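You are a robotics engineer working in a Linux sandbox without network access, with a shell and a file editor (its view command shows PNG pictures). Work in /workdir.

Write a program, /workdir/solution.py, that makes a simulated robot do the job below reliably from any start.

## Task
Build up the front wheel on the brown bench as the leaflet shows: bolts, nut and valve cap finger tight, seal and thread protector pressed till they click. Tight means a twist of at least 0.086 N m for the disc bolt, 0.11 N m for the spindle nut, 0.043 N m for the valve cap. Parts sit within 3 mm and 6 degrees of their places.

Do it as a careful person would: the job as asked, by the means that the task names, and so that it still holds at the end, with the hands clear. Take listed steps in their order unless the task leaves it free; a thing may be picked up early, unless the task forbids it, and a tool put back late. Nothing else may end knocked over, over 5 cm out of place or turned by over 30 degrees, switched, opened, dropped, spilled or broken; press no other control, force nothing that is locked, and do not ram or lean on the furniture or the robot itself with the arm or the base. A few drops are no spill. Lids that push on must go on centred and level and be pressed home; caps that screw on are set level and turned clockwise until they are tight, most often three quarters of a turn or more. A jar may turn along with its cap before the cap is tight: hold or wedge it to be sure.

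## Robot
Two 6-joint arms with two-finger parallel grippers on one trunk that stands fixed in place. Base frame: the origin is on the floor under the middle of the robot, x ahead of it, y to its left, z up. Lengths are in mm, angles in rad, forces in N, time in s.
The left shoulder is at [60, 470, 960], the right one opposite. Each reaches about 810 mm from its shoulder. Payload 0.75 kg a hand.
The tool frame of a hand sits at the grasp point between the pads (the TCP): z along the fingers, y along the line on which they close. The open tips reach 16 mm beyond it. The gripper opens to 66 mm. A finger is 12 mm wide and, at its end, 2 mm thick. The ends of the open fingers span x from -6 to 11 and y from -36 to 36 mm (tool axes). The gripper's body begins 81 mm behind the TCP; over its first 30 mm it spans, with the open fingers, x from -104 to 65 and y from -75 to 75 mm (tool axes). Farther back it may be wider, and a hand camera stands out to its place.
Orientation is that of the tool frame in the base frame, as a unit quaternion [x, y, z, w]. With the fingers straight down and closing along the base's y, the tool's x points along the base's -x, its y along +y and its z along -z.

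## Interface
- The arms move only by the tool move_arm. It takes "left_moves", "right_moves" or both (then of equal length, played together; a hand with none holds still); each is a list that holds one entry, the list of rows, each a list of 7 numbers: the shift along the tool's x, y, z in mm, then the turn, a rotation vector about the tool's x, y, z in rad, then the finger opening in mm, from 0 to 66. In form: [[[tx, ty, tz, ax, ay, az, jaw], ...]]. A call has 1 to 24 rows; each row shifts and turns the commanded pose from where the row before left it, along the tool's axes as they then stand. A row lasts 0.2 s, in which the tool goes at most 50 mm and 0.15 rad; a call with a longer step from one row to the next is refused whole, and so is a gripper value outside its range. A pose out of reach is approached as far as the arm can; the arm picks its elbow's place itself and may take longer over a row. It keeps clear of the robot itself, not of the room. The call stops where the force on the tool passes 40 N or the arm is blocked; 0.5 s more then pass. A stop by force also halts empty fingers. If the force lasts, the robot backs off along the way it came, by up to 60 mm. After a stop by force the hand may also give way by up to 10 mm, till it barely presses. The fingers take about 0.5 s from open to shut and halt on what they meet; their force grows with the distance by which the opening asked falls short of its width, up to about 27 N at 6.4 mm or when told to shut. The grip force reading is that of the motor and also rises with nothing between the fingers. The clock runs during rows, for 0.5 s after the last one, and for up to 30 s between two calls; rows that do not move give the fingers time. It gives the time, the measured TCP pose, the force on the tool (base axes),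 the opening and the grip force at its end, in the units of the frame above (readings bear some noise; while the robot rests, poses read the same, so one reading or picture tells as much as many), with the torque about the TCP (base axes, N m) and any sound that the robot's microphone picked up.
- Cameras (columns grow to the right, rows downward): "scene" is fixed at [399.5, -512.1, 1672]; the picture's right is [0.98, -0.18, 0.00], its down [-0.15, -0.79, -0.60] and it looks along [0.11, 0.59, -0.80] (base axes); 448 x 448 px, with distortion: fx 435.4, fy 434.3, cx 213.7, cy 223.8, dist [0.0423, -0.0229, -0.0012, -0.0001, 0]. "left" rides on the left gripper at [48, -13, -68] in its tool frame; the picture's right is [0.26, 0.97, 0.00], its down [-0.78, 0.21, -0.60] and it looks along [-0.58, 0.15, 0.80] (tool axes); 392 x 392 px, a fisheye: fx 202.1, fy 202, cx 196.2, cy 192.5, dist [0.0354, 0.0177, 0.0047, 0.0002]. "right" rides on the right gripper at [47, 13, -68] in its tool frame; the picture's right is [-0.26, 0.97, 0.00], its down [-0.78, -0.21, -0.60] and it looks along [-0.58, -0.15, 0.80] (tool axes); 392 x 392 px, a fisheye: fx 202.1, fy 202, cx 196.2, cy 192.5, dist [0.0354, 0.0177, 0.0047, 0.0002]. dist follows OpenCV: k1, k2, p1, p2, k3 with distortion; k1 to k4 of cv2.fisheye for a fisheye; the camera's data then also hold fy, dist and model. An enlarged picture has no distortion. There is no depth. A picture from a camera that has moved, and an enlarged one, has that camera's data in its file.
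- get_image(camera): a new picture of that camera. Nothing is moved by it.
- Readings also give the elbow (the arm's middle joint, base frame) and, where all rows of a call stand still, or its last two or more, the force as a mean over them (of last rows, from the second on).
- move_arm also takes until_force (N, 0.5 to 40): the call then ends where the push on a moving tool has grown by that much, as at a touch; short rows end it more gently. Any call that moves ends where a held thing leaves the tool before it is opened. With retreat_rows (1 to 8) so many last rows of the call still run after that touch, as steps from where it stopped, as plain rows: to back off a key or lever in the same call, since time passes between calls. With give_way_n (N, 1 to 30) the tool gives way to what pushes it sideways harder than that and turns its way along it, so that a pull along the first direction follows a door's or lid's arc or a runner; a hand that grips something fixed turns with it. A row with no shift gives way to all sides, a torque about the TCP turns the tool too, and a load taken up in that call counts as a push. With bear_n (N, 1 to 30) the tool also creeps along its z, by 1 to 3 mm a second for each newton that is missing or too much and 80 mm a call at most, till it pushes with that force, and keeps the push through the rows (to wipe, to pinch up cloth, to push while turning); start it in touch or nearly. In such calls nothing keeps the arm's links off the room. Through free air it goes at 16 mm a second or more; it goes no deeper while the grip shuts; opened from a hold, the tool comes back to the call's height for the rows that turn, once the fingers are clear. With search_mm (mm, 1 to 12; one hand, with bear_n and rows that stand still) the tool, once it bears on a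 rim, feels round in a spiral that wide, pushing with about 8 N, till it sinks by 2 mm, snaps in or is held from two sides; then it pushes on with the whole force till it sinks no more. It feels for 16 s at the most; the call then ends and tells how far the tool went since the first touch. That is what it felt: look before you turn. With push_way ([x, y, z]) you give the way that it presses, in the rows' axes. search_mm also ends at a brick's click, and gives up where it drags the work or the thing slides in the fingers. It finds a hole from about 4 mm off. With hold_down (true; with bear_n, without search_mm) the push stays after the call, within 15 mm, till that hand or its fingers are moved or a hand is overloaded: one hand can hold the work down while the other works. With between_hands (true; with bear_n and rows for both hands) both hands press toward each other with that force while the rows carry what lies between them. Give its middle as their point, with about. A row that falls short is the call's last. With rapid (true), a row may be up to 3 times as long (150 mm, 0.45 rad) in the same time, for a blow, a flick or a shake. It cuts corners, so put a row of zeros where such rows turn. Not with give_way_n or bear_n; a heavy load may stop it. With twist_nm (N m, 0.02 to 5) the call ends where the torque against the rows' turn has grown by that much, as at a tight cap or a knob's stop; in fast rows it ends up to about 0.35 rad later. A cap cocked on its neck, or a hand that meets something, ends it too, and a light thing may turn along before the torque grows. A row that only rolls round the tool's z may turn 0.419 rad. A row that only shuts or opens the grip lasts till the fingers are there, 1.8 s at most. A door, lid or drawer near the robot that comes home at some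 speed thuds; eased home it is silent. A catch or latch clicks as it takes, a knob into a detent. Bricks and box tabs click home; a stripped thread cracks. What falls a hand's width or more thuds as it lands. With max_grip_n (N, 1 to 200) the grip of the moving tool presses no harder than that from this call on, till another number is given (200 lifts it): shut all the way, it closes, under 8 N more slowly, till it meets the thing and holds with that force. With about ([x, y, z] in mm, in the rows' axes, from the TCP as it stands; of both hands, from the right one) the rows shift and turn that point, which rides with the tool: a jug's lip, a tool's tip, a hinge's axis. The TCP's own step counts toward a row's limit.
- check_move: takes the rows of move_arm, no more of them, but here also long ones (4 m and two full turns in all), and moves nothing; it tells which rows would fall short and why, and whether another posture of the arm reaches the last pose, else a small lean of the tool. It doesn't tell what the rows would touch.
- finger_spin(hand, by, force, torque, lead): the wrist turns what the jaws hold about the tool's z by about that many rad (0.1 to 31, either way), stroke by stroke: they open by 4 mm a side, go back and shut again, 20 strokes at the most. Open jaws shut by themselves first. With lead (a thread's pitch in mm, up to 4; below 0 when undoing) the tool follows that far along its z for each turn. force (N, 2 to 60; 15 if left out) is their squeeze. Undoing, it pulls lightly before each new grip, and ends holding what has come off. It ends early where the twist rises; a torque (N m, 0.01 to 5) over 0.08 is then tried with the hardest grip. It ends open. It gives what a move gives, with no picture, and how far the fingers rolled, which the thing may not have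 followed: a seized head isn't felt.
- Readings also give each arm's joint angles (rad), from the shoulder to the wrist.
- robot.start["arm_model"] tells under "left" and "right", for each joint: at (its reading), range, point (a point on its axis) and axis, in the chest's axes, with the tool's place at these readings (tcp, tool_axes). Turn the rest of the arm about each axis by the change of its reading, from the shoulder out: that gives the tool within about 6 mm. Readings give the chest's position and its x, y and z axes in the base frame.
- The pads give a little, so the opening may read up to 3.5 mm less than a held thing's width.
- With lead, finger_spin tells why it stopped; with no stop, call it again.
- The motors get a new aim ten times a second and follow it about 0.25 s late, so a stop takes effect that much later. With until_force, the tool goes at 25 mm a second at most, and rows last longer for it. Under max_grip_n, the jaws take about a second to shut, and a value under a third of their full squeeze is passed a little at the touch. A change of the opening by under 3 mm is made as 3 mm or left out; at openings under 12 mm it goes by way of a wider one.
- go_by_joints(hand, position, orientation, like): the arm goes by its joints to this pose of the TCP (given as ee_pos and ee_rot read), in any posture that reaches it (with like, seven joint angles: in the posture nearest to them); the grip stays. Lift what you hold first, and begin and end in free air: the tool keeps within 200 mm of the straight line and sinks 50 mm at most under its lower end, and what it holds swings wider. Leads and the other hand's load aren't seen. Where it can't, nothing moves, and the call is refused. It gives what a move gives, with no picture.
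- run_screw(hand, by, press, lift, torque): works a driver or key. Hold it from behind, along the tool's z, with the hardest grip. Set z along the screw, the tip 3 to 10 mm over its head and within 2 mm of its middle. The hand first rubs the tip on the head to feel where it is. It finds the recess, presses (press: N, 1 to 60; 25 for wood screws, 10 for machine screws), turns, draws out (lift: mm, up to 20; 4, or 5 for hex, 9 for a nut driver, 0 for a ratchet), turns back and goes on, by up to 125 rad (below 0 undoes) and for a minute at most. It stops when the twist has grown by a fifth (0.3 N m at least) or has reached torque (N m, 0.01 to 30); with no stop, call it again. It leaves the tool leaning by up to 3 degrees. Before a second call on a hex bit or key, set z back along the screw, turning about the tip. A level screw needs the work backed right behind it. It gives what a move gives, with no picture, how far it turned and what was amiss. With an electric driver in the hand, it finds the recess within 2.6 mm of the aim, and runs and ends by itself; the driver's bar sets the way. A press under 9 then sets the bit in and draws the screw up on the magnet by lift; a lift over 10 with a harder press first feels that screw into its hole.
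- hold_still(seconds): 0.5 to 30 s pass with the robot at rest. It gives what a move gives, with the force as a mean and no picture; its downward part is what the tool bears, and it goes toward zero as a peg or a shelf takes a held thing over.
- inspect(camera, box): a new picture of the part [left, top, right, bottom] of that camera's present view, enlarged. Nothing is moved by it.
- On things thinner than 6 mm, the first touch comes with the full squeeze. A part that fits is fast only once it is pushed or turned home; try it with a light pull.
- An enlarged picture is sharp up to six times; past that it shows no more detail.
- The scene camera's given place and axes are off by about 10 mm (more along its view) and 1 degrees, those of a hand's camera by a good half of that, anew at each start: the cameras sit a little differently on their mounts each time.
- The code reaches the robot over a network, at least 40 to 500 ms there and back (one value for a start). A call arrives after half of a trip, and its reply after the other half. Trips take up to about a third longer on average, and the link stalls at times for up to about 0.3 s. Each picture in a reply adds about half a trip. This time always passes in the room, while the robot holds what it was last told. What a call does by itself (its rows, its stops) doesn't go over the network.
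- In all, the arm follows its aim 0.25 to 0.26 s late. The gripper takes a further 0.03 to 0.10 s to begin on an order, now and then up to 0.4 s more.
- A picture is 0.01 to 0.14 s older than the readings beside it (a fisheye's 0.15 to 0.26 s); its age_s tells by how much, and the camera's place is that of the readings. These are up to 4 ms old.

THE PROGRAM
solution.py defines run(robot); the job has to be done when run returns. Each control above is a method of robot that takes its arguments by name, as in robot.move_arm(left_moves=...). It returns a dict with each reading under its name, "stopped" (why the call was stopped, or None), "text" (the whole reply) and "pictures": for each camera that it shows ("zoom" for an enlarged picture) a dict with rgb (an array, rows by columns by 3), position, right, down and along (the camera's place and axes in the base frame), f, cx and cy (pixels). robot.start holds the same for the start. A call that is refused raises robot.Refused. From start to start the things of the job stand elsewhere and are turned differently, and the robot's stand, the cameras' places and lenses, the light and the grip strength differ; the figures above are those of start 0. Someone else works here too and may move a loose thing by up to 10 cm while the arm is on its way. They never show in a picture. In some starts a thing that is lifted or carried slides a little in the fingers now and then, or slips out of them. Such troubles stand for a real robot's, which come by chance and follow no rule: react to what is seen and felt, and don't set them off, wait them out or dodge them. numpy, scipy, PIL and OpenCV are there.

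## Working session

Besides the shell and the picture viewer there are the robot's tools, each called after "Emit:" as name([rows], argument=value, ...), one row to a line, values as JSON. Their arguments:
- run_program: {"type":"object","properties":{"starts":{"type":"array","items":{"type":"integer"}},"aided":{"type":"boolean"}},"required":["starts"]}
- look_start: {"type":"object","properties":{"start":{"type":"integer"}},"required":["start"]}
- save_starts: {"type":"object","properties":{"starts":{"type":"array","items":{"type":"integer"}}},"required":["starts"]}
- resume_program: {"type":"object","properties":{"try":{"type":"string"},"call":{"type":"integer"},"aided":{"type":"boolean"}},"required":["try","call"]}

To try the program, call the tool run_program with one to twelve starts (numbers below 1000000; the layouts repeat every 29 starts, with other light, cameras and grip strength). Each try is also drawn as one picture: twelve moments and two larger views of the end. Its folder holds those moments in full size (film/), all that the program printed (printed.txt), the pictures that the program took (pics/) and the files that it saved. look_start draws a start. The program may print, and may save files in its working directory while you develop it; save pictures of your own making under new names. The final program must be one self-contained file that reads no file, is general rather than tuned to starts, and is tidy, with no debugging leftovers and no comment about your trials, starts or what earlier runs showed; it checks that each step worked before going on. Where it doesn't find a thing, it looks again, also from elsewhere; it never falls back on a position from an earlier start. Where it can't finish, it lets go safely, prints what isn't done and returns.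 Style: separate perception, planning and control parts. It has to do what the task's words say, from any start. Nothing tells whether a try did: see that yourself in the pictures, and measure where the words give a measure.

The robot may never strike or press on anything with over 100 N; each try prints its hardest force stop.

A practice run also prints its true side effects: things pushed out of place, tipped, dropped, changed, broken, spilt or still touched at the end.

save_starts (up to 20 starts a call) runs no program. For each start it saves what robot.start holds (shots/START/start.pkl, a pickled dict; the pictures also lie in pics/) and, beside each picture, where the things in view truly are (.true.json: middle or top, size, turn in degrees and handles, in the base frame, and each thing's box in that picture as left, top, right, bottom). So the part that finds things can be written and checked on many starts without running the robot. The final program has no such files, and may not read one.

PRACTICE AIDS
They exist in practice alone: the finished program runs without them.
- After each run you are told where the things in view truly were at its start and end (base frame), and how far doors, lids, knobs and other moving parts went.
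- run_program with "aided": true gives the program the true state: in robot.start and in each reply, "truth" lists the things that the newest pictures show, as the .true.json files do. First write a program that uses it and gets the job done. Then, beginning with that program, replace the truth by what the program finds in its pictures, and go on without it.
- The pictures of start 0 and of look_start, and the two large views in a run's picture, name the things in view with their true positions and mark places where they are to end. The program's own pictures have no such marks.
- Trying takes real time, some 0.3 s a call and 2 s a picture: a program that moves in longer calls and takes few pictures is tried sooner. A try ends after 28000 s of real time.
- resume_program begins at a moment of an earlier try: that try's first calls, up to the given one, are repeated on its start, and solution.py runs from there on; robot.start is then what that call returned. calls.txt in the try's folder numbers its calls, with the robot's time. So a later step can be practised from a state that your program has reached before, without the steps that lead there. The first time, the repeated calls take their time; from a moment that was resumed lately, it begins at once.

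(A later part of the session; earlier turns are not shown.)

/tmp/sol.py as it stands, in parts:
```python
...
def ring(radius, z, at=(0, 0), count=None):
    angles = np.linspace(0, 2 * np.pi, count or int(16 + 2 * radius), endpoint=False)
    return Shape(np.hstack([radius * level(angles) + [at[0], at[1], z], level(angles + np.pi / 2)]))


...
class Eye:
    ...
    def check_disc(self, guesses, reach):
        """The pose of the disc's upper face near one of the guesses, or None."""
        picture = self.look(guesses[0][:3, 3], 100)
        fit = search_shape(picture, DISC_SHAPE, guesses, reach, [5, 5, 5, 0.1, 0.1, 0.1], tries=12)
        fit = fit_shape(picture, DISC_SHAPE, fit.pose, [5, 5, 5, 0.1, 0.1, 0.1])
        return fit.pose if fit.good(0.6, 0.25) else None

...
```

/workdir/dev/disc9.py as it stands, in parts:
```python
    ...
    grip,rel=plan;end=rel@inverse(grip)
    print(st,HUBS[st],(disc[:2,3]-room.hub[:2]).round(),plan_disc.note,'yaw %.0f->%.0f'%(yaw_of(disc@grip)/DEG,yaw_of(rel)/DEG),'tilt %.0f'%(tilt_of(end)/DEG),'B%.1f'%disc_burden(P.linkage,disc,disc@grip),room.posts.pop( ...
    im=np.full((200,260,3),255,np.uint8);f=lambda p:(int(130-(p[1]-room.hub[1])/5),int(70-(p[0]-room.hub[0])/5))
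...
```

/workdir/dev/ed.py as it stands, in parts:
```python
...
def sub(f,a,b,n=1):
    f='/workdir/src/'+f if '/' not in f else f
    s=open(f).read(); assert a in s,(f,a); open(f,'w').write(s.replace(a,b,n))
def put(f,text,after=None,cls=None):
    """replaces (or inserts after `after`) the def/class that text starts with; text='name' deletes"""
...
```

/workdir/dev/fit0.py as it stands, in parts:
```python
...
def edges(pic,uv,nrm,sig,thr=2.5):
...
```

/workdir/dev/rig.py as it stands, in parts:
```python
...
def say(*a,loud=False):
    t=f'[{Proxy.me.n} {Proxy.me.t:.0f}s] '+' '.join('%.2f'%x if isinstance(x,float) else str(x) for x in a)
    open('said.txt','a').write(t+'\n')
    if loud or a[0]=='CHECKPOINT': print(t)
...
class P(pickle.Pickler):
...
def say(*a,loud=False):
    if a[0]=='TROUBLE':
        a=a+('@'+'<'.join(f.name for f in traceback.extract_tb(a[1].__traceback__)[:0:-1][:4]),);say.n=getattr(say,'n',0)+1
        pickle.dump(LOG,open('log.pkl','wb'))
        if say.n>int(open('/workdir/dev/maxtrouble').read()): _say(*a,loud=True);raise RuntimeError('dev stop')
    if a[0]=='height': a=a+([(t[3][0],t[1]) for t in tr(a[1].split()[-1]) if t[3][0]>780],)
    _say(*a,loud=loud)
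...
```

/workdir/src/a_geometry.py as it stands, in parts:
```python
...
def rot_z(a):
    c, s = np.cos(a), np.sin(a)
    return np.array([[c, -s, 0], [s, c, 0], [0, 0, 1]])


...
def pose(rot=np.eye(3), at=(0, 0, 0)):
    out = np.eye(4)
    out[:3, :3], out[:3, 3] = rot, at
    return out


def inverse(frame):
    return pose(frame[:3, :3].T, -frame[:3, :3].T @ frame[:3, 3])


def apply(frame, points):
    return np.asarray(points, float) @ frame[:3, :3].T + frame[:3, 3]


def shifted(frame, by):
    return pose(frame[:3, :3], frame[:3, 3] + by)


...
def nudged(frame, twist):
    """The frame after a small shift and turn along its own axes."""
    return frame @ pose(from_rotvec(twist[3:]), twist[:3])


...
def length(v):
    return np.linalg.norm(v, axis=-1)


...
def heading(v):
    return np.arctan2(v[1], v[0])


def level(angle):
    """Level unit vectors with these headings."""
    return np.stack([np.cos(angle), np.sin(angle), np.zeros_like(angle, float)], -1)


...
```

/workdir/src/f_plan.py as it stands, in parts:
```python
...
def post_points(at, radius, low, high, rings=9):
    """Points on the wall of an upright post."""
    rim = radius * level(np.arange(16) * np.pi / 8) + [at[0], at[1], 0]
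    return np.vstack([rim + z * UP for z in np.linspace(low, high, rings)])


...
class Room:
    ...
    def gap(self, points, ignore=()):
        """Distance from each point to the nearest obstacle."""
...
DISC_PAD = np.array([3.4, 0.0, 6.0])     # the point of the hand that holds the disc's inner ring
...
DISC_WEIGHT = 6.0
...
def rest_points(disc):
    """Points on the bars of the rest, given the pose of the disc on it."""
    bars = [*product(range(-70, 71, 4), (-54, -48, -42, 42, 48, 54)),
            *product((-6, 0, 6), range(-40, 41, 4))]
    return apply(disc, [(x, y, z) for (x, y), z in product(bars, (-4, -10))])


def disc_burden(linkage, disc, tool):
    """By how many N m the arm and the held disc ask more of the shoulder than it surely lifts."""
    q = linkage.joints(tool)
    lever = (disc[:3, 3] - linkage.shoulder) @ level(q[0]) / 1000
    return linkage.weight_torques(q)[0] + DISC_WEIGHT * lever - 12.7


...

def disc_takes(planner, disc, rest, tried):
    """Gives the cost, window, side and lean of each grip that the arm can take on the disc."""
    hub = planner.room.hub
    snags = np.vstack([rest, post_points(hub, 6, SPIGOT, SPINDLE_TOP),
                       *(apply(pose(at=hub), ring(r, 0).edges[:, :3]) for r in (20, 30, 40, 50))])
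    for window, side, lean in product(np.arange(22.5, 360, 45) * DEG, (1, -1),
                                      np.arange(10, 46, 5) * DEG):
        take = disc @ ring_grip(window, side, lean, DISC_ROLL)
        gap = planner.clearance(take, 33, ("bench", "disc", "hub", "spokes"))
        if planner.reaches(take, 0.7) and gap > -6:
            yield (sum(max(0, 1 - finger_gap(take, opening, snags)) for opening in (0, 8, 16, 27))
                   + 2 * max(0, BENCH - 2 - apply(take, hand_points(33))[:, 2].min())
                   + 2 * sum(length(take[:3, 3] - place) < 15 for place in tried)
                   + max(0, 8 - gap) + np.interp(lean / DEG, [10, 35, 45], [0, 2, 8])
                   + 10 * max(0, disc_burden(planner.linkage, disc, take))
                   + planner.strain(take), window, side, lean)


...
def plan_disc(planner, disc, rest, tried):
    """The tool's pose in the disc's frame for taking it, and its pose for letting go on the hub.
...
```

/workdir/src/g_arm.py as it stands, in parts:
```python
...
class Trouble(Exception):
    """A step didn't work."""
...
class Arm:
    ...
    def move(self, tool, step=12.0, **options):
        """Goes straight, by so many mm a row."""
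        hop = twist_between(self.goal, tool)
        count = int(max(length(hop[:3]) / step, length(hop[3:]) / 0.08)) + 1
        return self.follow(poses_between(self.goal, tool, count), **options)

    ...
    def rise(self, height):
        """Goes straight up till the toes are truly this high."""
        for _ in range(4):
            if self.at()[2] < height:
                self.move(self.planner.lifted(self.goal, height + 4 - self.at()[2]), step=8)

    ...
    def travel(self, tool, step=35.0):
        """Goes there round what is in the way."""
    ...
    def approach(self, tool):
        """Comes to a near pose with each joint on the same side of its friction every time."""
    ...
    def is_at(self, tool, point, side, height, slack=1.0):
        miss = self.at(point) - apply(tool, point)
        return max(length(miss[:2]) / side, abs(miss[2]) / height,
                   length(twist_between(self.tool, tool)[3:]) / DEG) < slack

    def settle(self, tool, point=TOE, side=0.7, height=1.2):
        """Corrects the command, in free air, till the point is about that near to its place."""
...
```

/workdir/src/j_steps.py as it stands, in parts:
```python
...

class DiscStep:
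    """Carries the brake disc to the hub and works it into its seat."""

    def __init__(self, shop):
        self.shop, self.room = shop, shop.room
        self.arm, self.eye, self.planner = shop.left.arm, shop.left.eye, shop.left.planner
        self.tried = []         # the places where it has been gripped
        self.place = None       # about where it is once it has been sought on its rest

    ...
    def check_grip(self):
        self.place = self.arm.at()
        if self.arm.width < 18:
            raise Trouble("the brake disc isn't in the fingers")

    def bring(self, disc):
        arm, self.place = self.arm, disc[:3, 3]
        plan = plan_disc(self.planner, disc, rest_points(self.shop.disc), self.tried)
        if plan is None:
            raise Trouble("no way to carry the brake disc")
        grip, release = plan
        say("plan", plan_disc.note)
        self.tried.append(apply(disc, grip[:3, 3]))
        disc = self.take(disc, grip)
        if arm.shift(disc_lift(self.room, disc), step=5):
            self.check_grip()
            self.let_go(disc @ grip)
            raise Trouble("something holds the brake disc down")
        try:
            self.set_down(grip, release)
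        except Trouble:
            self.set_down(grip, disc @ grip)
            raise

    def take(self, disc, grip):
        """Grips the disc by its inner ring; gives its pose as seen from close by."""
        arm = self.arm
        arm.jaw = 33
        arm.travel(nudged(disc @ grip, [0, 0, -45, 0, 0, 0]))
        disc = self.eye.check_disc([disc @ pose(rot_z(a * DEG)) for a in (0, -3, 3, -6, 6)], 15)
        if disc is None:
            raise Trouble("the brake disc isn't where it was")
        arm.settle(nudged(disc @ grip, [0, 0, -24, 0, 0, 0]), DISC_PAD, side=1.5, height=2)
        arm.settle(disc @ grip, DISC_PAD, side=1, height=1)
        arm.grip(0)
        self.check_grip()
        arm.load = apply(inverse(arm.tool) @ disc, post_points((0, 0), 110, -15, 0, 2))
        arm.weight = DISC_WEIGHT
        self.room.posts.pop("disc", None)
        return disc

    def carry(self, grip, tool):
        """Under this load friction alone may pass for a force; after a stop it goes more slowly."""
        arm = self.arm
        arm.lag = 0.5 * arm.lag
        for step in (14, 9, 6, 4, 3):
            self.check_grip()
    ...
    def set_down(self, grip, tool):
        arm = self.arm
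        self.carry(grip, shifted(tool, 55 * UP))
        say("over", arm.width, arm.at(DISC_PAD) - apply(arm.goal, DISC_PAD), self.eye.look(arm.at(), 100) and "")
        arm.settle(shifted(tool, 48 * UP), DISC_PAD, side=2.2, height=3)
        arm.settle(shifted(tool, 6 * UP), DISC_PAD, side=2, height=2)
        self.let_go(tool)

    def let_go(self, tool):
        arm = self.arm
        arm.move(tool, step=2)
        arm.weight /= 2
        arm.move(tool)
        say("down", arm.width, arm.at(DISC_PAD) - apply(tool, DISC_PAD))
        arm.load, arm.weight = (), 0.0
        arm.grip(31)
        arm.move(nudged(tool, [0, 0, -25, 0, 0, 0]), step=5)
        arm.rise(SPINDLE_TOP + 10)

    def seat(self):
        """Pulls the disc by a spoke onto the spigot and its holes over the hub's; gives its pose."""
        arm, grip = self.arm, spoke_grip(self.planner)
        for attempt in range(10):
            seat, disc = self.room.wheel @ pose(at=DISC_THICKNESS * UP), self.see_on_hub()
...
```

```bash
cd /workdir/dev; python3 - <<'EOF'
from ed import *
sub('f_plan.py','10 * max(0, disc_burden','13 * max(0, disc_burden')
sub('f_plan.py','+ 2 * sum(length(take[:3, 3] - place) < 15 for place in tried)','+ 4 * sum(length((take - disc)[:3, 3] - place) < 15 for place in failed)')
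sub('f_plan.py','rest, tried)','rest, failed)',9)
put('f_plan.py','''
def disc_lift(planner, disc, grip):
    """The way in which the disc is to be lifted: straight up, or away from what is beside it."""
    def merit(way):
        shifts, lifted = np.array([way / 2, *(way + z * UP for z in (0, 25, 50, 75))]), shifted(disc, way)
        gaps = planner.room.gap(rim + shifts[:, None], ("bench", "hub", "spokes"))
        return (gaps.min(1).clip(max=[5, 15, 15, 15, 15]).sum() - length(way) / 100
                - 100 * max(0, disc_burden(planner.linkage, lifted, lifted @ grip) - 0.2))

    rim = apply(disc, ring(110, 0, count=32).edges[:, :3])
    asides = [0] + [r * level(a) for r, a in product((25, 50), np.arange(8) * np.pi / 4)
                    if length((disc[:3, 3] - planner.room.hub)[:2]) > 200]
    return max((40 * UP + aside for aside in asides), key=merit)
''')
put('f_plan.py','''
def drawn_nearer(linkage, disc, relief):
    """The disc's pose so much nearer that it eases the shoulder by these N m."""
    return shifted(disc, -42 * relief * level(heading(disc[:3, 3] - linkage.shoulder)))
''',after='disc_burden')
sub('j_steps.py','self.tried = []         # the places where it has been gripped','self.failed = []        # the places, from its middle, where a grip has failed')
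put('j_steps.py','''
    def bring(self, disc):
        self.place = disc[:3, 3]
        plan = plan_disc(self.planner, disc, rest_points(self.shop.disc), self.failed)
        if plan is None:
            raise Trouble("no way to carry the brake disc")
        grip, release = plan
        say("plan", plan_disc.note)
        try:
            disc = self.lift(self.take(disc, grip), grip)
        except Trouble:
            self.failed.append((disc @ grip - disc)[:3, 3])
            raise
        try:
            self.set_down(grip, release)
        except Trouble:
            self.set_down(grip, disc @ grip)
            raise
''',cls='DiscStep')
put('j_steps.py','''
    def take(self, disc, grip):
        """Grips the disc by its inner ring; gives its pose as seen from close by."""
        arm = self.arm
        arm.jaw = 33
        arm.travel(nudged(disc @ grip, [0, 0, -45, 0, 0, 0]))
        disc = self.eye.check_disc([disc @ pose(rot_z(a * DEG)) for a in (0, -3, 3, -6, 6)], 15)
        if disc is None:
            raise Trouble("the brake disc isn't where it was")
        tool = disc @ grip
        arm.settle(nudged(tool, [0, 0, -24, 0, 0, 0]), DISC_PAD, side=1.5, height=2)
        if not (arm.move(tool, step=8) or arm.approach(tool)) and arm.is_at(tool, DISC_PAD, 1, 1, 3):
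            arm.settle(tool, DISC_PAD, side=1, height=1)
        say("take", arm.at(DISC_PAD) - apply(tool, DISC_PAD))
        if arm.is_at(tool, DISC_PAD, 1, 1, 6) and arm.grip(0) > 18:
            arm.load = apply(inverse(arm.tool) @ disc, post_points((0, 0), 110, -15, 0, 2))
            arm.weight = DISC_WEIGHT
            self.room.posts.pop("disc", None)
            return disc
        self.draw_back(arm.tool)
        raise Trouble("the fingers don't get hold of the brake disc")
''',cls='DiscStep')
put('j_steps.py','''
    def lift(self, disc, grip):
        """Far out the disc is too heavy and is first drawn nearer; gives where it was lifted."""
        arm = self.arm
        for relief in (disc_burden(arm.linkage, disc, disc @ grip) - 0.25, 0.35, 0.35):
            if relief > 0:
                disc = drawn_nearer(arm.linkage, disc, relief)
                arm.move(shifted(disc @ grip, 6 * UP), step=3)
                say("drawn", 42 * relief, arm.at(DISC_PAD) - apply(arm.goal, DISC_PAD), arm.width)
            stopped = arm.move(shifted(disc @ grip, disc_lift(self.planner, disc, grip)), step=5)
            self.check_grip()
            if not stopped:
                return disc
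        self.let_go(disc @ grip)
        raise Trouble("something holds the brake disc down")
''',after='take',cls='DiscStep')
put('j_steps.py','''
    def let_go(self, tool):
        arm = self.arm
        arm.move(tool, step=2)
        arm.weight /= 2
        arm.move(tool)
        say("down", arm.width, arm.at(DISC_PAD) - apply(tool, DISC_PAD))
        arm.load, arm.weight = (), 0.0
        self.draw_back(tool)

    def draw_back(self, tool):
        self.arm.grip(31)
        self.arm.move(nudged(tool, [0, 0, -25, 0, 0, 0]), step=5)
        self.arm.rise(SPINDLE_TOP + 10)
''',cls='DiscStep')
sub('/workdir/dev/disc9.py','disc_lift(room,disc)','disc_lift(P,drawn_nearer(P.linkage,disc,max(0,disc_burden(P.linkage,disc,disc@grip)-.25)),grip)')
EOF
python3 disc9.py | grep -E "^(0|2|10|14|27|28) "; cat ../runs/063_start67/said.txt | cut -c1-150 | tail -20; python3 show.py 063_start67 5 320 check_hub 50-200 | tail -3
```

```text
0 (705, 180) [-96. 421.] (338, 1, 35, 15, 3, 6, 10.2, 0.95) yaw 62->-23 tilt 14 B0.2 [ 0.  0. 40.]
2 (605, 230) [-51. 453.] (338, 1, 15, 10, 11, 6, 1.8, 1.14) yaw 80->-23 tilt 14 B0.0 [-18. -18.  40.]
10 (705, 180) [-75. 460.] (158, -1, 35, 15, 3, 6, 15.9, 0.91) yaw 50->-23 tilt 14 B1.0 [-18. -18.  40.]
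14 (605, 230) [-63. 441.] (158, -1, 25, 0, 11, 6, 2.0, 1.14) yaw 72->-23 tilt 11 B-0.1 [-18. -18.  40.]
27 (705, 230) [-142.  457.] (158, -1, 35, 10, 3, 6, 2.9, 0.98) yaw 58->-23 tilt 10 B-0.1 [-18. -18.  40.]
28 (655, 230) [-96. 458.] (158, -1, 35, 0, 3, 10, 2.9, 1.1) yaw 56->-23 tilt 3 B-0.2 [ -0. -25.  40.]
[79 125s] calibrate:83 < get_bearings:27 < run:6 Trouble("the right camera can't make out the hub")
[79 125s] end; cpu 7
```

View /tmp/m.png

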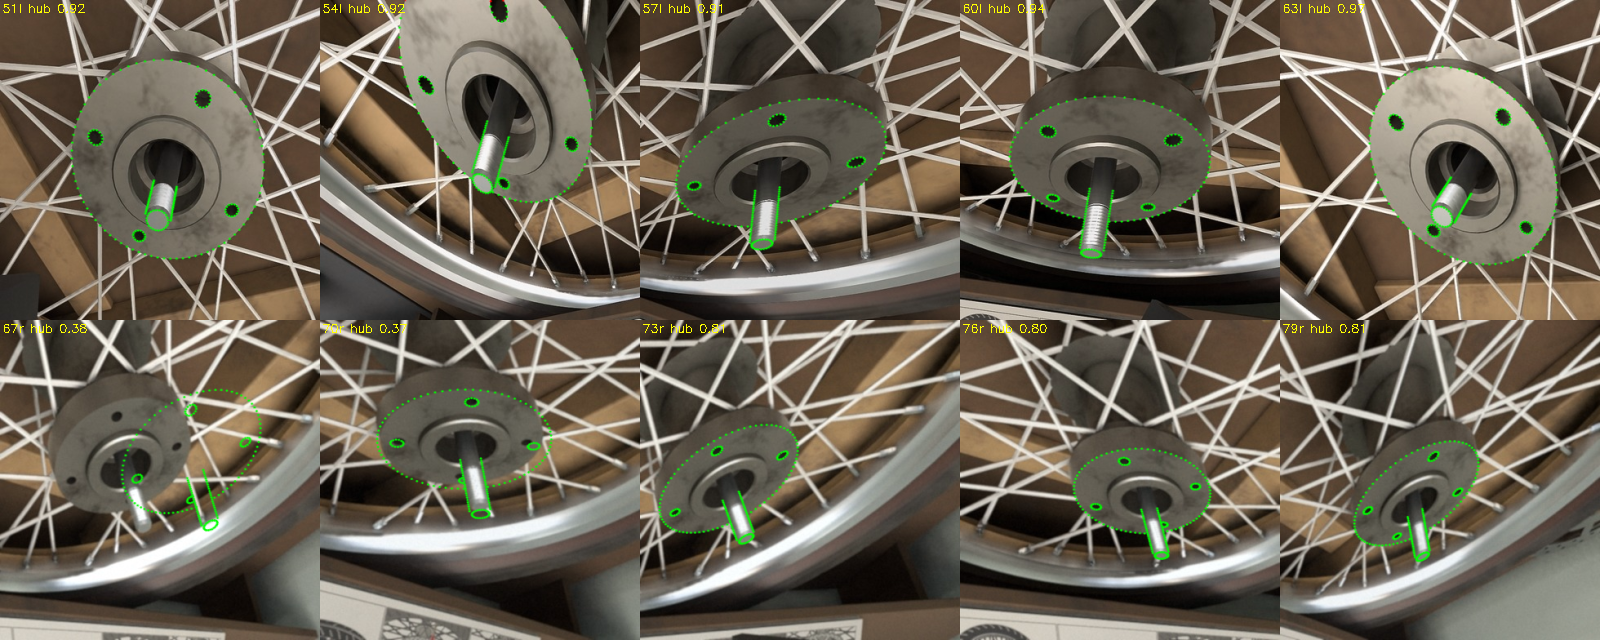

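```bash
cd /workdir; cat src/e_sight.py
```

```text
# =====================================================================================
# Perception: looking at things with a hand's camera
# =====================================================================================

FINGER_HULL = np.array([[9, -1, 17], [-3, -1, 17], [9, 3, 17], [26, 4.5, -40], [-35, 0, -70],
                        [30, 37, -40], [-35, 42, -75], [28, 6, -60], [-20, 0, -85]])
FINGER_FACES = np.array([[0, 0, 1, -16.3], [0, -1, -0.095, 1.85], [0, 1, 0.41, -8.4],
                         [-1, 0, 0.35, -7.6], [1, 0, 0.3, -12.8]])
SPINDLE_FACES = np.vstack([np.c_[level(SIXTHS), np.full(6, -6.5)], [0, 0, 1, FLANGE - SPINDLE_TOP]])
STANDING = [6, 6, 2.5, 0.02, 0.02, 0.1]     # how far a standing part may be from where it's sought
TOPPLED = [3, 3, 3, 0.1, 0.03, 0.1]
BENCH_TINT = np.array([0.23, 0.2])          # logs of its red to green and green to blue
SEATED = [1, 1, 1, 0.01, 0.01, 0.1]
IN_HAND = np.array([1, 0.6, 1, 0.015, 0.04, 0.08])


def is_tinted(own, bench, hue):
    """Which colours have this hue, judged by the bench's colour beside them. Glare pales them."""
    tint = (BENCH_TINT - np.diff(np.log((own + 8.0) / (bench + 8.0)))) @ [1, 1j]
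    if hue is None:
        return np.abs(tint) < 0.22
    slack = np.where(own.max(-1) > 245, 2, 1)
    return (np.abs(tint) > 0.35 / slack) & (np.abs(wrap(np.angle(tint) - hue)) < 22 * DEG * slack)


def has_tint(picture, top, signs):
    """Whether the top of a part that would be at this place has the right colour."""
    own, bench = (picture.colour(top + radius * level(np.arange(24) * 15 * DEG))
                  for radius in (signs.patch, 27))
    return own is not None and bench is not None and is_tinted(own, bench, signs.hue)


def spot_tints(picture, cell, reach):
    """Kinds and middles of the patches that have the colour and the size of a lying part."""
    steps = np.arange(-reach - 40, reach + 41)
    places = cell + np.stack(np.meshgrid(steps, steps, 9), -1)[:, :, 0]
    pixels = picture.pixels(places)
    view, free = picture.sample(picture.rgb, pixels), picture.sample(picture.free, pixels) > 0.5
    own, bench = cv2.medianBlur(view, 3), cv2.medianBlur(view, 71)
    for kind in LYING:
        patches = (is_tinted(own, bench, KIT[kind].hue) & free).astype(np.uint8)
        patches = cv2.morphologyEx(patches, cv2.MORPH_CLOSE, np.ones((3, 3)))
        count, labels = cv2.connectedComponents(cv2.morphologyEx(patches, cv2.MORPH_OPEN, np.ones((5, 5))))
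        for patch in (places[labels == label] for label in range(1, count)):
            if (0.4 < len(patch) / (kind.width * kind.height) < 2
                    and length(patch.mean(0) - cell) < reach):
                yield kind, patch.mean(0)


def streak_heading(picture, middle, half):
    """The heading along which the shading changes least, as it does along a lying cylinder."""
    steps = np.linspace(-half, half, 25)
    places = middle + np.stack(np.meshgrid(steps, steps, 0), -1)[:, :, 0]
    along_y, along_x = np.gradient(picture.sample(picture.tone, picture.pixels(places)), axis=(0, 1))
    slopes = ((along_x + 1j * along_y) ** 2).mean(-1)
    return np.angle(-(slopes / np.sqrt(np.abs(slopes) + 1)).sum()) / 2


def lying_as_seen(picture, kind, fit):
    middle = picture.on_level(Part(kind, fit.pose).middle, BENCH + LYING[kind].middle)
    return lying_pose(kind, middle, heading(fit.pose[:3, 2]))


def guess_lying(picture, kind, middle):
    """The part that lies about there, on the plain bench, if the picture bears that out, or None."""
    turns = np.arange(24) * 15 * DEG
    around = np.log(picture.sample(picture.rgb, picture.pixels(middle + 27 * level(turns))) + 8.0)
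    if np.mean(around[:, 0] - around[:, 2] > BENCH_TINT.sum() / 3) < 0.5:
        return None
    if not kind.flats:
        turns = streak_heading(picture, middle, 0.3 * kind.width) + turns[::12]
    fit = search_shape(picture, LYING[kind].shape, [lying_pose(kind, middle, a) for a in turns], 7,
                       TOPPLED, tries=8)
    return Part(kind, lying_as_seen(picture, kind, fit)) if fit.good(0.45, 0.7) else None


def guess_disc(picture, middle):
    """The best fit of the disc's round edges, at any tilt, about the line of sight to a place."""
    view, spots, eye = copy(picture), [], picture.camera[:3, 3]
    tilts = [n * 15 * DEG * level(a) for n in range(4)
             for a in np.linspace(0, 2 * np.pi, max(1, 6 * n), endpoint=False)]
    for tilt, depth in product(tilts, range(-90, 91, 15)):
        frame = pose(from_rotvec(tilt), middle + depth * unit(middle - eye))
        view.camera = inverse(frame) @ picture.camera
        for place, score in spot_rings(view, np.zeros(3), 110, (28.65, 54.9, 82.5), 2.5, 1):
            guess = frame @ pose(at=place)
            spots.append((score * (guess[:3, 2] @ unit(eye - guess[:3, 3]) > 0.4), guess))
    spots.sort(key=lambda spot: -spot[0])
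    return max((fit_shape(picture, DISC_RINGS, guess, [10, 10, 10, 0.2, 0.2, 0.01],
                          (6, 5, 4, 3, 2, 2, 1.5, 1)) for _, guess in spots[:24]),
               key=lambda fit: fit.support * min(fit.in_view, 0.6))


def likeliest_parts(found, discs):
    """Of all that might be parts, the best ones: no more than the kit has, and one to a place."""
    parts = []
    for _, part in sorted(found, key=lambda item: -item[0]):
        fellows = [other for other in parts if other.kind is part.kind]
        in_one_rack = all(part.lying or other.lying or length(part.place - other.place) < 130
                          for other in fellows)
        if (len(fellows) < KIT[part.kind].count and in_one_rack
                and all(length((part.middle - other.middle)[:2]) > 26 for other in parts)
                and all(length(part.place[:2] - disc[:2, 3]) > 110 for disc in discs)):
            parts.append(part)
    return parts


def fit_held(picture, shape, tool, hold):
    """The fit of a part between the pads, where it may have slid or swivelled."""
    def extent(guess):
        pixels = outline(picture, shape, inverse(picture.camera) @ guess)[1]
        return len(np.unique(np.round(pixels / picture.scale_at(guess[:3, 3])), axis=0))

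    def weighed(fit):       # seen edge-on, a ring would match any straight line
        return replace(fit, support=fit.support * min(1, 1.1 * extent(fit.pose) / usual))

    usual = max(extent(tool @ hold), 42)
    best = weighed(fit_shape(picture, shape, tool @ hold, IN_HAND / 4, (5, 3, 2, 2, 1.5, 1, 1)))
    if best.support < 0.8:
        across = unit(np.cross(PAD - LENS, [0, 1, 0]))
        slid = [tool @ shifted(turned(hold, rot_y(a * DEG), PAD), s * across + d * unit(PAD - LENS))
                for a, s, d in product(range(-20, 21, 5), np.arange(-8, 8, 0.5), (-6, -3, 0, 3, 6))]
        slid.sort(key=lambda guess: -edge_score(picture, shape, guess))
        other = max((weighed(fit_shape(picture, shape, guess, IN_HAND))
                     for guess in [best.pose] + slid[:6]), key=lambda fit: fit.support)
        if other.support > max(best.support + 0.12, 0.6):
            return other
    return best


def least_slid(seen, before, point, eye):
    """The pose of a held part that shows like the seen one and is the likeliest after the last."""
    shifts = np.arange(-9, 9, 0.1)[:, None] * unit(apply(seen, point) - eye)
    slides = apply(inverse(before), apply(seen, point) + shifts) - point
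    costs = length(slides[:, :2]) ** 2 + 2 * np.log1p((slides[:, 2] / 0.85) ** 2)
    return shifted(seen, shifts[costs.argmin()])


class Eye:
    """The camera on one hand."""

    def __init__(self, robot, arm):
        self.robot, self.arm, self.side = robot, arm, arm.side
        self.calibration = arm.calibration
        self.lens = Picture(robot.get_image(camera=self.side)["pictures"][self.side])

    def aimed(self, picture):
        """The picture with its camera's pose by the latest calibration."""
        joints = self.calibration.joints_at(self.side, picture)
        picture.camera = (self.calibration.true_tool(self.side, joints)
                          @ self.calibration.mounts[self.side])
        return picture

    def look(self, point, radius, beyond_fingers=True):
        """An enlarged picture of what lies round this point."""
        self.arm.come_to_rest()
        mount, size = self.calibration.mounts[self.side], self.lens.size
        self.lens.camera = self.arm.tool @ mount
        half = self.lens.data["f"] * np.arctan(radius / length(point - self.lens.camera[:3, 3]))
        half = np.clip(half, size / 12, size / 2 - 1)
        middle = np.clip(self.lens.pixels(point), half, size - half)
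        box = [round(v) for v in (*(middle - half), *(middle + half))]
        reply = self.robot.inspect(camera=self.side, box=box)
        picture = self.aimed(Picture(reply["pictures"]["zoom"]))
        for side in (-1, 1) * beyond_fingers:
            hull = (FINGER_HULL + [0, self.arm.width / 2, 0]) * [1, side, 1]
            picture.hide(apply(picture.camera @ inverse(mount), hull))
        if beyond_fingers and len(self.arm.load) and not self.arm.weight:
            picture.hide(apply(picture.camera @ inverse(mount), self.arm.load), 6)
        self.picture = picture
        return picture

    def look_between_fingers(self, point, radius):
        picture = self.look(point, radius, beyond_fingers=False)
        for side in (-1, 1):
            finger = pose(np.diag([1, side, 1]), [0, -self.arm.width / 2, 0])
            picture.screens.append(FINGER_FACES @ finger @ self.calibration.mounts[self.side])
        return picture

    def look_at_fingers(self):
        """A picture that is cut out alike every time."""
        self.arm.come_to_rest()
        return self.look(self.arm.tool[:3, 3], 80, beyond_fingers=False)

    def check_fingers(self, pictures, support):
        """Learns how the camera sits on its mount from the open fingers, dark in all pictures."""
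        picture = Picture({**pictures[0].data, "rgb": np.max([p.rgb for p in pictures], 0)})
        picture.camera = self.calibration.mounts[self.side]
        guesses = [pose(at=depth * unit(TIP - picture.camera[:3, 3])) for depth in range(-34, 35, 2)]
        fit = search_shape(picture, fingers_shape(self.arm.OPEN), guesses, 18,
                           [8, 8, 8, 0.012, 0.012, 0.012], tries=8)
        if fit.good(support):
            self.calibration.mounts[self.side] = inverse(fit.from_camera)
        return fit.good(support)

    def find_hub(self, middle, reach):
        """The fit of the bare hub somewhere round this place, or None."""
        picture = self.look(middle, reach + 50)
        spots = [spot for scale in (0.94, 1, 1.06) for spot in
                 spot_rings(picture, middle, reach, scale * np.array([50, 28.5, 19]), 1.2, 2)]
        for place, _ in sorted(spots, key=lambda spot: -spot[1])[:4]:
            guesses = [pose(rot_z(turn * DEG), place + depth * unit(place - picture.camera[:3, 3]))
                       for turn, depth in product(range(-42, 45, 6), (-24, -12, 0, 12, 24))]
            fit = self.check_hub(HUB_SHAPE, guesses, 5)
            if fit is not None:
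                return fit
        return None

    def check_hub(self, shape, guesses, reach):
        """The fit of the hub within reach of the guesses, or None."""
        picture = self.look(guesses[0][:3, 3] + 10 * UP, 58 + reach)
        sight = unit(guesses[0][:3, 3] - picture.camera[:3, 3])
        guesses = [shifted(turned(guess, from_rotvec(roll * reach / 700 * sight), guess[:3, 3]),
                           depth * reach / 3 * sight)
                   for guess, depth, roll in product(guesses, (0, -1, 1), (0, -1, 1))]
        fit = search_shape(picture, shape, guesses, reach, [10, 10, 10, 0.05, 0.05, 0.05], tries=8)
        return fit if fit.good(0.7, 0.5) else None

    def find_parts(self, picture, cell, known=(), kit=KIT):
        """What may be parts, other than the known posts, in a picture of a patch of the bench."""
        found = []
        for x, y, radius, top in known:
            if length(cell[:2] - [x, y]) < 150:
                picture.hide(post_points((x, y), radius, BENCH, top, 2))
        for kind, signs in kit.items():
            tops = cell + (signs.rest + kind.height) * UP
            for top, score in spot_rings(picture, tops, 72, signs.rings, 0.6, signs.count + 2):
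                if score > 0.25 and has_tint(picture, top, signs):
                    part = Part(kind, pose(at=top - kind.height * UP))
                    fit = self.fit_part(part, 4)
                    if fit.good(0.5, 0.7):
                        part.pose = upright(fit.pose, part.place)
                        found.append((score + fit.support + kind.width / 100, part))
        for part in filter(None, (guess_lying(picture, *spot) for spot in spot_tints(picture, cell, 72))):
            fit = self.fit_part(part, 4)
            say("lying?", part.kind.name, part.middle, fit.support, fit.in_view)
            if fit.good(0.5 if kit is DROPPED_KIT else 0.6, 0.7):
                part.pose = lying_as_seen(self.picture, part.kind, fit)
                found.append((2 * fit.support, part))
        return found

    def find_disc(self, picture, cell):
        """The pose of the disc if it lies on its rest in this patch of the bench, or None."""
        middle = np.array([cell[0], cell[1], DISC_REST])
        for place, score in spot_rings(picture, middle, 72, (28.65, 54.9), 1.2, 1):
            if score > 0.25:
                return self.check_disc([pose(rot_z(a * DEG), place) for a in range(-45, 45, 3)], 6)
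        return None

    def find_fallen_disc(self, middle):
        """The pose of the disc if it has come to lie about there, at whatever tilt, or None."""
        fit = guess_disc(self.look(middle, 190), middle)
        say("fallen?", fit.pose[:3, 3], tilt_of(fit.pose) / DEG, fit.support, fit.in_view)
        if not fit.good(0.5):
            return None
        return self.check_disc([fit.pose @ pose(rot_z(a * DEG)) for a in range(-45, 45, 3)], 4)

    def fit_part(self, part, reach):
        kind = part.kind
        picture = self.look(part.middle, 0.6 * max(kind.width, kind.height) + reach + 8)
        shape, slack, turns = kind.shape, STANDING, range(-30, 30, 10) if kind.flats else [0]
        if part.lying:
            shape, slack, turns = LYING[kind].shape, TOPPLED, [*range(-16, 17, 8)]
            turns += [turn + 180 for turn in turns if reach > 10 and not LYING[kind].reversible]
        guesses = [turned(part.pose, rot_z(turn * DEG), part.middle) for turn in turns]
        return search_shape(picture, shape, guesses, reach, slack, tries=8 if part.lying else 4)

    def check_part(self, part, reach, support=0.5):
        """Looks for a part near its last place; a sighting refines that and the calibration."""
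        kind, fit, picture = part.kind, self.fit_part(part, reach), self.picture
        if not fit.good(support - 0.1 * part.lying):
            return False
        if part.lying:
            part.pose = lying_as_seen(picture, kind, fit)
            return True
        top = picture.on_level(apply(fit.pose, kind.height * UP), part.top[2])
        if reach > 10 and not (fit.good(0.8) or has_tint(picture, top, KIT[kind])):
            return False
        if part.landmark is None or length(top - part.top) > 4:
            part.landmark = self.calibration.new_landmark(upright(fit.pose, top - kind.height * UP),
                                                          [9, 9, 0.4, 0.01, 0.01, 0.1])
        self.calibration.add(self.side, picture, part.landmark, fit, size_doubt=0.02)
        part.pose = self.calibration.landmarks[part.landmark]
        return True

    def check_held(self, kind, hold):
        """The pose in the tool's frame of a part that was last known to have this one, or None."""
        tool = self.arm.tool
        picture = self.look_between_fingers(apply(tool @ hold, kind.height / 2 * UP),
                                            0.6 * max(kind.width, kind.height) + 12)
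        shape = kind.shape + kind.underside
        if kind.squeeze:
            shape = shape.narrowed(min(1, (self.arm.width + 1.6) / kind.width))
        if kind is BOLT:
            picture.screens.append(SPINDLE_FACES @ inverse(self.arm.planner.room.wheel) @ picture.camera)
        fit = fit_held(picture, shape, tool, hold)
        if kind.width < 15 or kind.squeeze:     # its size in the picture doesn't tell how far it is
            fit.pose = least_slid(fit.pose, tool @ hold, kind.height / 2 * UP, picture.camera[:3, 3])
        return inverse(tool) @ fit.pose if fit.good(0.5, 0.3) else None

    def check_height(self, part, low, high):
        """Finds how high on its axis a part sits that has been set on the wheel."""
        kind, heights, axis = part.kind, np.arange(low, high, 0.5), part.place * [1, 1, 0]
        picture = self.look_between_fingers(axis + (heights.mean() + kind.height / 2) * UP,
                                            0.6 * max(kind.width, kind.height + high - low) + 8)
        shape = (kind.shape + kind.underside).above(min(SPIGOT - low, kind.height - 1)
                                                    if kind is not BOLT else 15)
        if kind not in (BOLT, CAP, PROTECTOR):
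            shape += solid(6, kind.height, SPINDLE_TOP - heights.mean())
        if high + kind.height < SPIGOT:
            picture.keep(apply(pose(at=axis), ring(18.5, SPIGOT).edges[:, :3]))
        turns = np.arange(-6, 6) * 5 * DEG if kind.flats else [0]
        guesses = [pose(rot_z(a), axis + z * UP) for a, z in product(turns, heights)]
        fit = search_shape(picture, shape, guesses, 0.5, SEATED, tries=8)
        top, eye = apply(fit.pose, kind.height * UP), picture.camera[:3, 3]
        z = eye[2] - (eye - top)[2] * length((eye - axis)[:2]) / length((eye - top)[:2])
        if kind is BEARING:     # it is seen steeply, and its size in the picture tells more
            z = top[2]
        say("height", kind.name, z - kind.height, fit.pose[:3, 3] - axis, heading(fit.pose[:3, 0]) / DEG, fit.support, fit.in_view)
        seen = fit.good({BOLT: 0.68, SEAL: 0.45}.get(kind, 0.58), 0.2)
        if seen:
            part.pose = pose(at=axis + (z - kind.height) * UP)
        return seen

    def check_disc(self, guesses, reach):
        """The pose of the disc's upper face near one of the guesses, or None."""
        picture = self.look(guesses[0][:3, 3], 100)
        fit = search_shape(picture, DISC_SHAPE, guesses, reach, [5, 5, 5, 0.1, 0.1, 0.1], tries=12)
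        fit = fit_shape(picture, DISC_SHAPE, fit.pose, [5, 5, 5, 0.1, 0.1, 0.1])
        return fit.pose if fit.good(0.6, 0.25) else None

    def find_disc_on_hub(self, wheel):
        """The pose of the disc round the spindle, level or tipped off the spigot, or None."""
        seat = wheel @ pose(at=DISC_THICKNESS * UP)
        offsets = [r * level(a) for r, count in ((0, 1), (8, 6), (16, 12))
                   for a in np.arange(count) * 2 * np.pi / count]
        guesses = [seat @ pose(from_rotvec(tip * DEG * np.cross(UP, unit(offset))) @ rot_z(a * DEG),
                               offset + 3 * length(unit(offset)) * UP)
                   for offset, tip, a in product(offsets, (0, 3, 6), range(-16, 17, 4))
                   if offset.any() or not tip]
        disc = self.check_disc(guesses, 5)
        if disc is None or length(disc[:3, 3] - seat[:3, 3]) > 2.5:
            return disc
        spindle = fit_shape(self.picture, SPINDLE_SHAPE, wheel, [1, 1, 0.01, 1e-3, 1e-3, 1e-3])
        error = (spindle.pose - wheel)[:3, 3] * spindle.good()
        say("spindle", error, spindle.support, (disc - seat)[:3, 3])
        return pose(disc[:3, :3], self.picture.on_level(disc[:3, 3], seat[2, 3]) - error)
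```

```bash
cd /workdir; cat src/h_handling.py
```

```text
# =====================================================================================
# Control: taking, carrying and setting down the small parts
# =====================================================================================

class Hand:
    """An arm with its camera and what it holds."""

    def __init__(self, arm, eye):
        self.arm, self.eye, self.planner, self.room = arm, eye, arm.planner, arm.planner.room
        self.part, self.hold = None, None

    @property
    def foot(self):
        """The middle of the held part's underside, in the tool's frame."""
        return self.hold[:3, 3]

    @property
    def lean(self):
        """The lean at which the held part is upright."""
        return lean_of(inverse(self.hold))

    def park(self, lean=10 * DEG):
        """Stands out of the other arm's way."""
        tool = hand_pose(self.planner.linkage.shoulder + [260 + 200 * np.sin(lean), 0, 40], 0, lean)
        if not np.allclose(tool, self.arm.goal):
            self.arm.travel(tool)

    def find_fingers(self):
        pictures = []
        for lean in np.array([10, 30, 50, 20, 40, 0]) * DEG:
            self.park(lean)
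            pictures.append(self.eye.look_at_fingers())
            if len(pictures) > 2 and self.eye.check_fingers(pictures, 1 - 0.06 * len(pictures)):
                return
        raise Trouble(f"the {self.arm.side} camera can't make out the fingers")

    def grasp_for(self, part, leans=None):
        """The best plain grip with one of these leans; without them, the best of any sort."""
        kind, ignore = part.kind, (part, part.stand)
        if part.lying and leans is None:
            return self.planner.moving_grasp(part)
        if part.lying:
            return self.planner.lying_grasp(part, leans)
        grasp = self.planner.grasp(kind, part.place, LEANS if leans is None else leans,
                                   heading(part.pose[:3, 0]), ignore)
        if grasp.tool is None and leans is None:
            return self.planner.cramped_grasp(kind, part.place, ignore)
        return grasp

    def hover(self, part, leans):
        """Stands some way over the grip on a part; gives the poses that lead from there to here."""
        grasp = self.grasp_for(part, leans)
        if grasp.tool is None:
            raise Trouble(f"no free way to the {part.kind.name}")
        way = self.planner.way_out(grasp, 16, (part, part.stand))
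        self.arm.jaw = grasp.opening
        self.arm.travel(way[-1])
        return way

    def see(self, part, reach):
        if not self.eye.check_part(part, reach):
            raise Lost(part, "where it was")
        self.room.note(part)

    def glance(self, place):
        """Notes any parts that have come to stand round this place."""
        middle = np.array([place[0], place[1], BENCH])
        found = self.eye.find_parts(self.eye.look(middle + 10 * UP, 80), middle,
                                    self.room.small_posts())
        for part in likeliest_parts([item for item in found if item[0] > 1.2], []):
            say("glance", part.kind.name, part.place)
            self.room.note(part)

    def glance_ahead(self, place):
        """Looks, past the held part, at the place where it is to stand."""
        yaw, lean = self.planner.bearing_of(place), 20 * DEG if self.part.lying else self.lean
        tools = [hand_pose(place + height * UP - back * level(yaw + turn), yaw + turn, lean)
                 for height, back, turn in product((130, 160), (60, 30, 0), (0, 0.5, -0.5))]
        self.arm.travel(max(tools, key=lambda tool: (
            self.planner.reaches(tool), min(self.planner.clearance(tool, 40, load=self.arm.load), 25))))
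        self.glance(place)

    def take(self, part, leans=None):
        """Takes a part. One that lies counts as upright from then on if leans are given."""
        arm, kind = self.arm, part.kind
        clear, part.landmark = 6 if part.lying else int((kind.height - kind.toe + 9) / 5), None
        self.hover(part, leans)
        self.see(part, 22)
        self.glance(part.middle)
        way, planned = self.hover(part, leans), part.middle
        arm.follow(way[clear::2][::-1])
        self.see(part, 5)
        way = [shifted(tool, part.middle - planned) for tool in way]
        arm.settle(way[clear], PAD, side=1.5, height=2)
        arm.follow(way[clear - 1::-1])
        arm.settle(way[0], PAD, side=0.9, height=0.9)
        if part.lying and leans is None:
            self.part, self.hold = part, inverse(arm.tool) @ part.pose
        else:
            self.part, self.hold, part.pose = part, hold_of(arm.tool, part), pose(at=part.place)
        arm.grip(kind.squeeze)
        say("took", kind.name, arm.width)
        arm.load = apply(self.hold, post_points((0, 0), kind.width / 2, 0, kind.height, 2))
        self.room.posts.pop(part, None)
        arm.follow(way[1:6] + way[6::2])
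        self.check_grip()

    def holds(self):
        """A hard part shows in the opening; a soft one may have to be seen."""
        kind, width = self.part.kind, self.arm.width
        if not kind.squeeze:
            return kind.width - 5 < width < (kind.height if kind is BOLT else kind.width) + 3
        if abs(width - kind.squeeze) > 0.8:
            return width > kind.squeeze
        seen = self.eye.check_held(kind, self.hold)
        return seen is not None and length(seen[:3, 3] - self.foot) < 3

    def check_grip(self):
        if not self.holds():
            raise Lost(self.part, "in the fingers")

    def see_hold(self):
        self.check_grip()
        seen = self.eye.check_held(self.part.kind, self.hold)
        say("hold", self.part.kind.name, self.arm.width, None if seen is None else twist_between(self.hold, seen) / [1, 1, 1, DEG, DEG, DEG])
        if seen is not None:
            self.hold = seen

    def tool_for(self, place, yaw):
        """The tool's pose, with this heading, in which the held part stands upright at the place."""
        return pose(rot_z(yaw - yaw_of(inverse(self.hold))), place) @ inverse(self.hold)

    def put(self, place, turn, stand=None):
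        """Stands the held part on the bench or in a stand."""
        arm, part = self.arm, self.part
        tool = self.planner.grasp(part.kind, place, [self.lean], turn, [stand]).tool
        if tool is None:
            raise Trouble(f"no way to set the {part.kind.name} down")
        yaw, depth = yaw_of(tool), stand.top[2] - place[2] if stand else 0
        arm.travel(self.tool_for(place + (depth + 20) * UP, yaw))
        self.see_hold()
        arm.settle(self.tool_for(place + (depth + 5) * UP, yaw), self.foot, side=1.0)
        tool = kept_above(self.tool_for(place, yaw), place[2] + min(part.kind.toe - 1, depth + 2))
        arm.move(shifted(tool, -UP), step=3)
        if arm.at(self.foot)[2] > apply(tool, self.foot)[2] + 1.2:
            arm.shift(-4 * UP, step=2)
        say("put", part.kind.name, arm.at(self.foot) - place)
        if arm.at(self.foot)[2] > apply(tool, self.foot)[2] + 3:
            raise Trouble(f"something is in the way of the {part.kind.name}")
        self.leave(pose((tool @ self.hold)[:3, :3], place), stand)

    def lay(self, place, turn):
        """Lays the held part on the bench, as it lay before it was taken but for the turn."""
        lies = lying_pose(self.part.kind, place, turn)
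        tool = lies @ inverse(self.hold)
        self.arm.travel(shifted(tool, 25 * UP))
        self.check_grip()
        self.arm.settle(shifted(tool, 6 * UP), side=2)
        self.arm.move(tool, step=2)
        self.leave(lies, None)

    def leave(self, where, stand):
        part = self.part
        part.pose, part.landmark, part.stand = where, None, stand
        self.room.note(part)
        self.let_go(max(top for *_, top in self.room.posts[part]))

    def let_go(self, top):
        """Opens the fingers and lifts them over this height."""
        self.arm.grip(max(self.part.kind.width, self.arm.width) + 9)
        self.part, self.arm.load = None, ()
        self.arm.rise(top + 10)

    def withdraw(self):
        """Lifts the hand away from whatever it was at."""
        arm = self.arm
        arm.weight = 0.0
        arm.relax()
        if self.part is None:
            arm.load = ()
            arm.grip(arm.width + 9)
        arm.rise(SPINDLE_TOP + 20 + (self.part.kind.toe if self.part else 0))
        if self.part is None:
            arm.grip(arm.OPEN)
```

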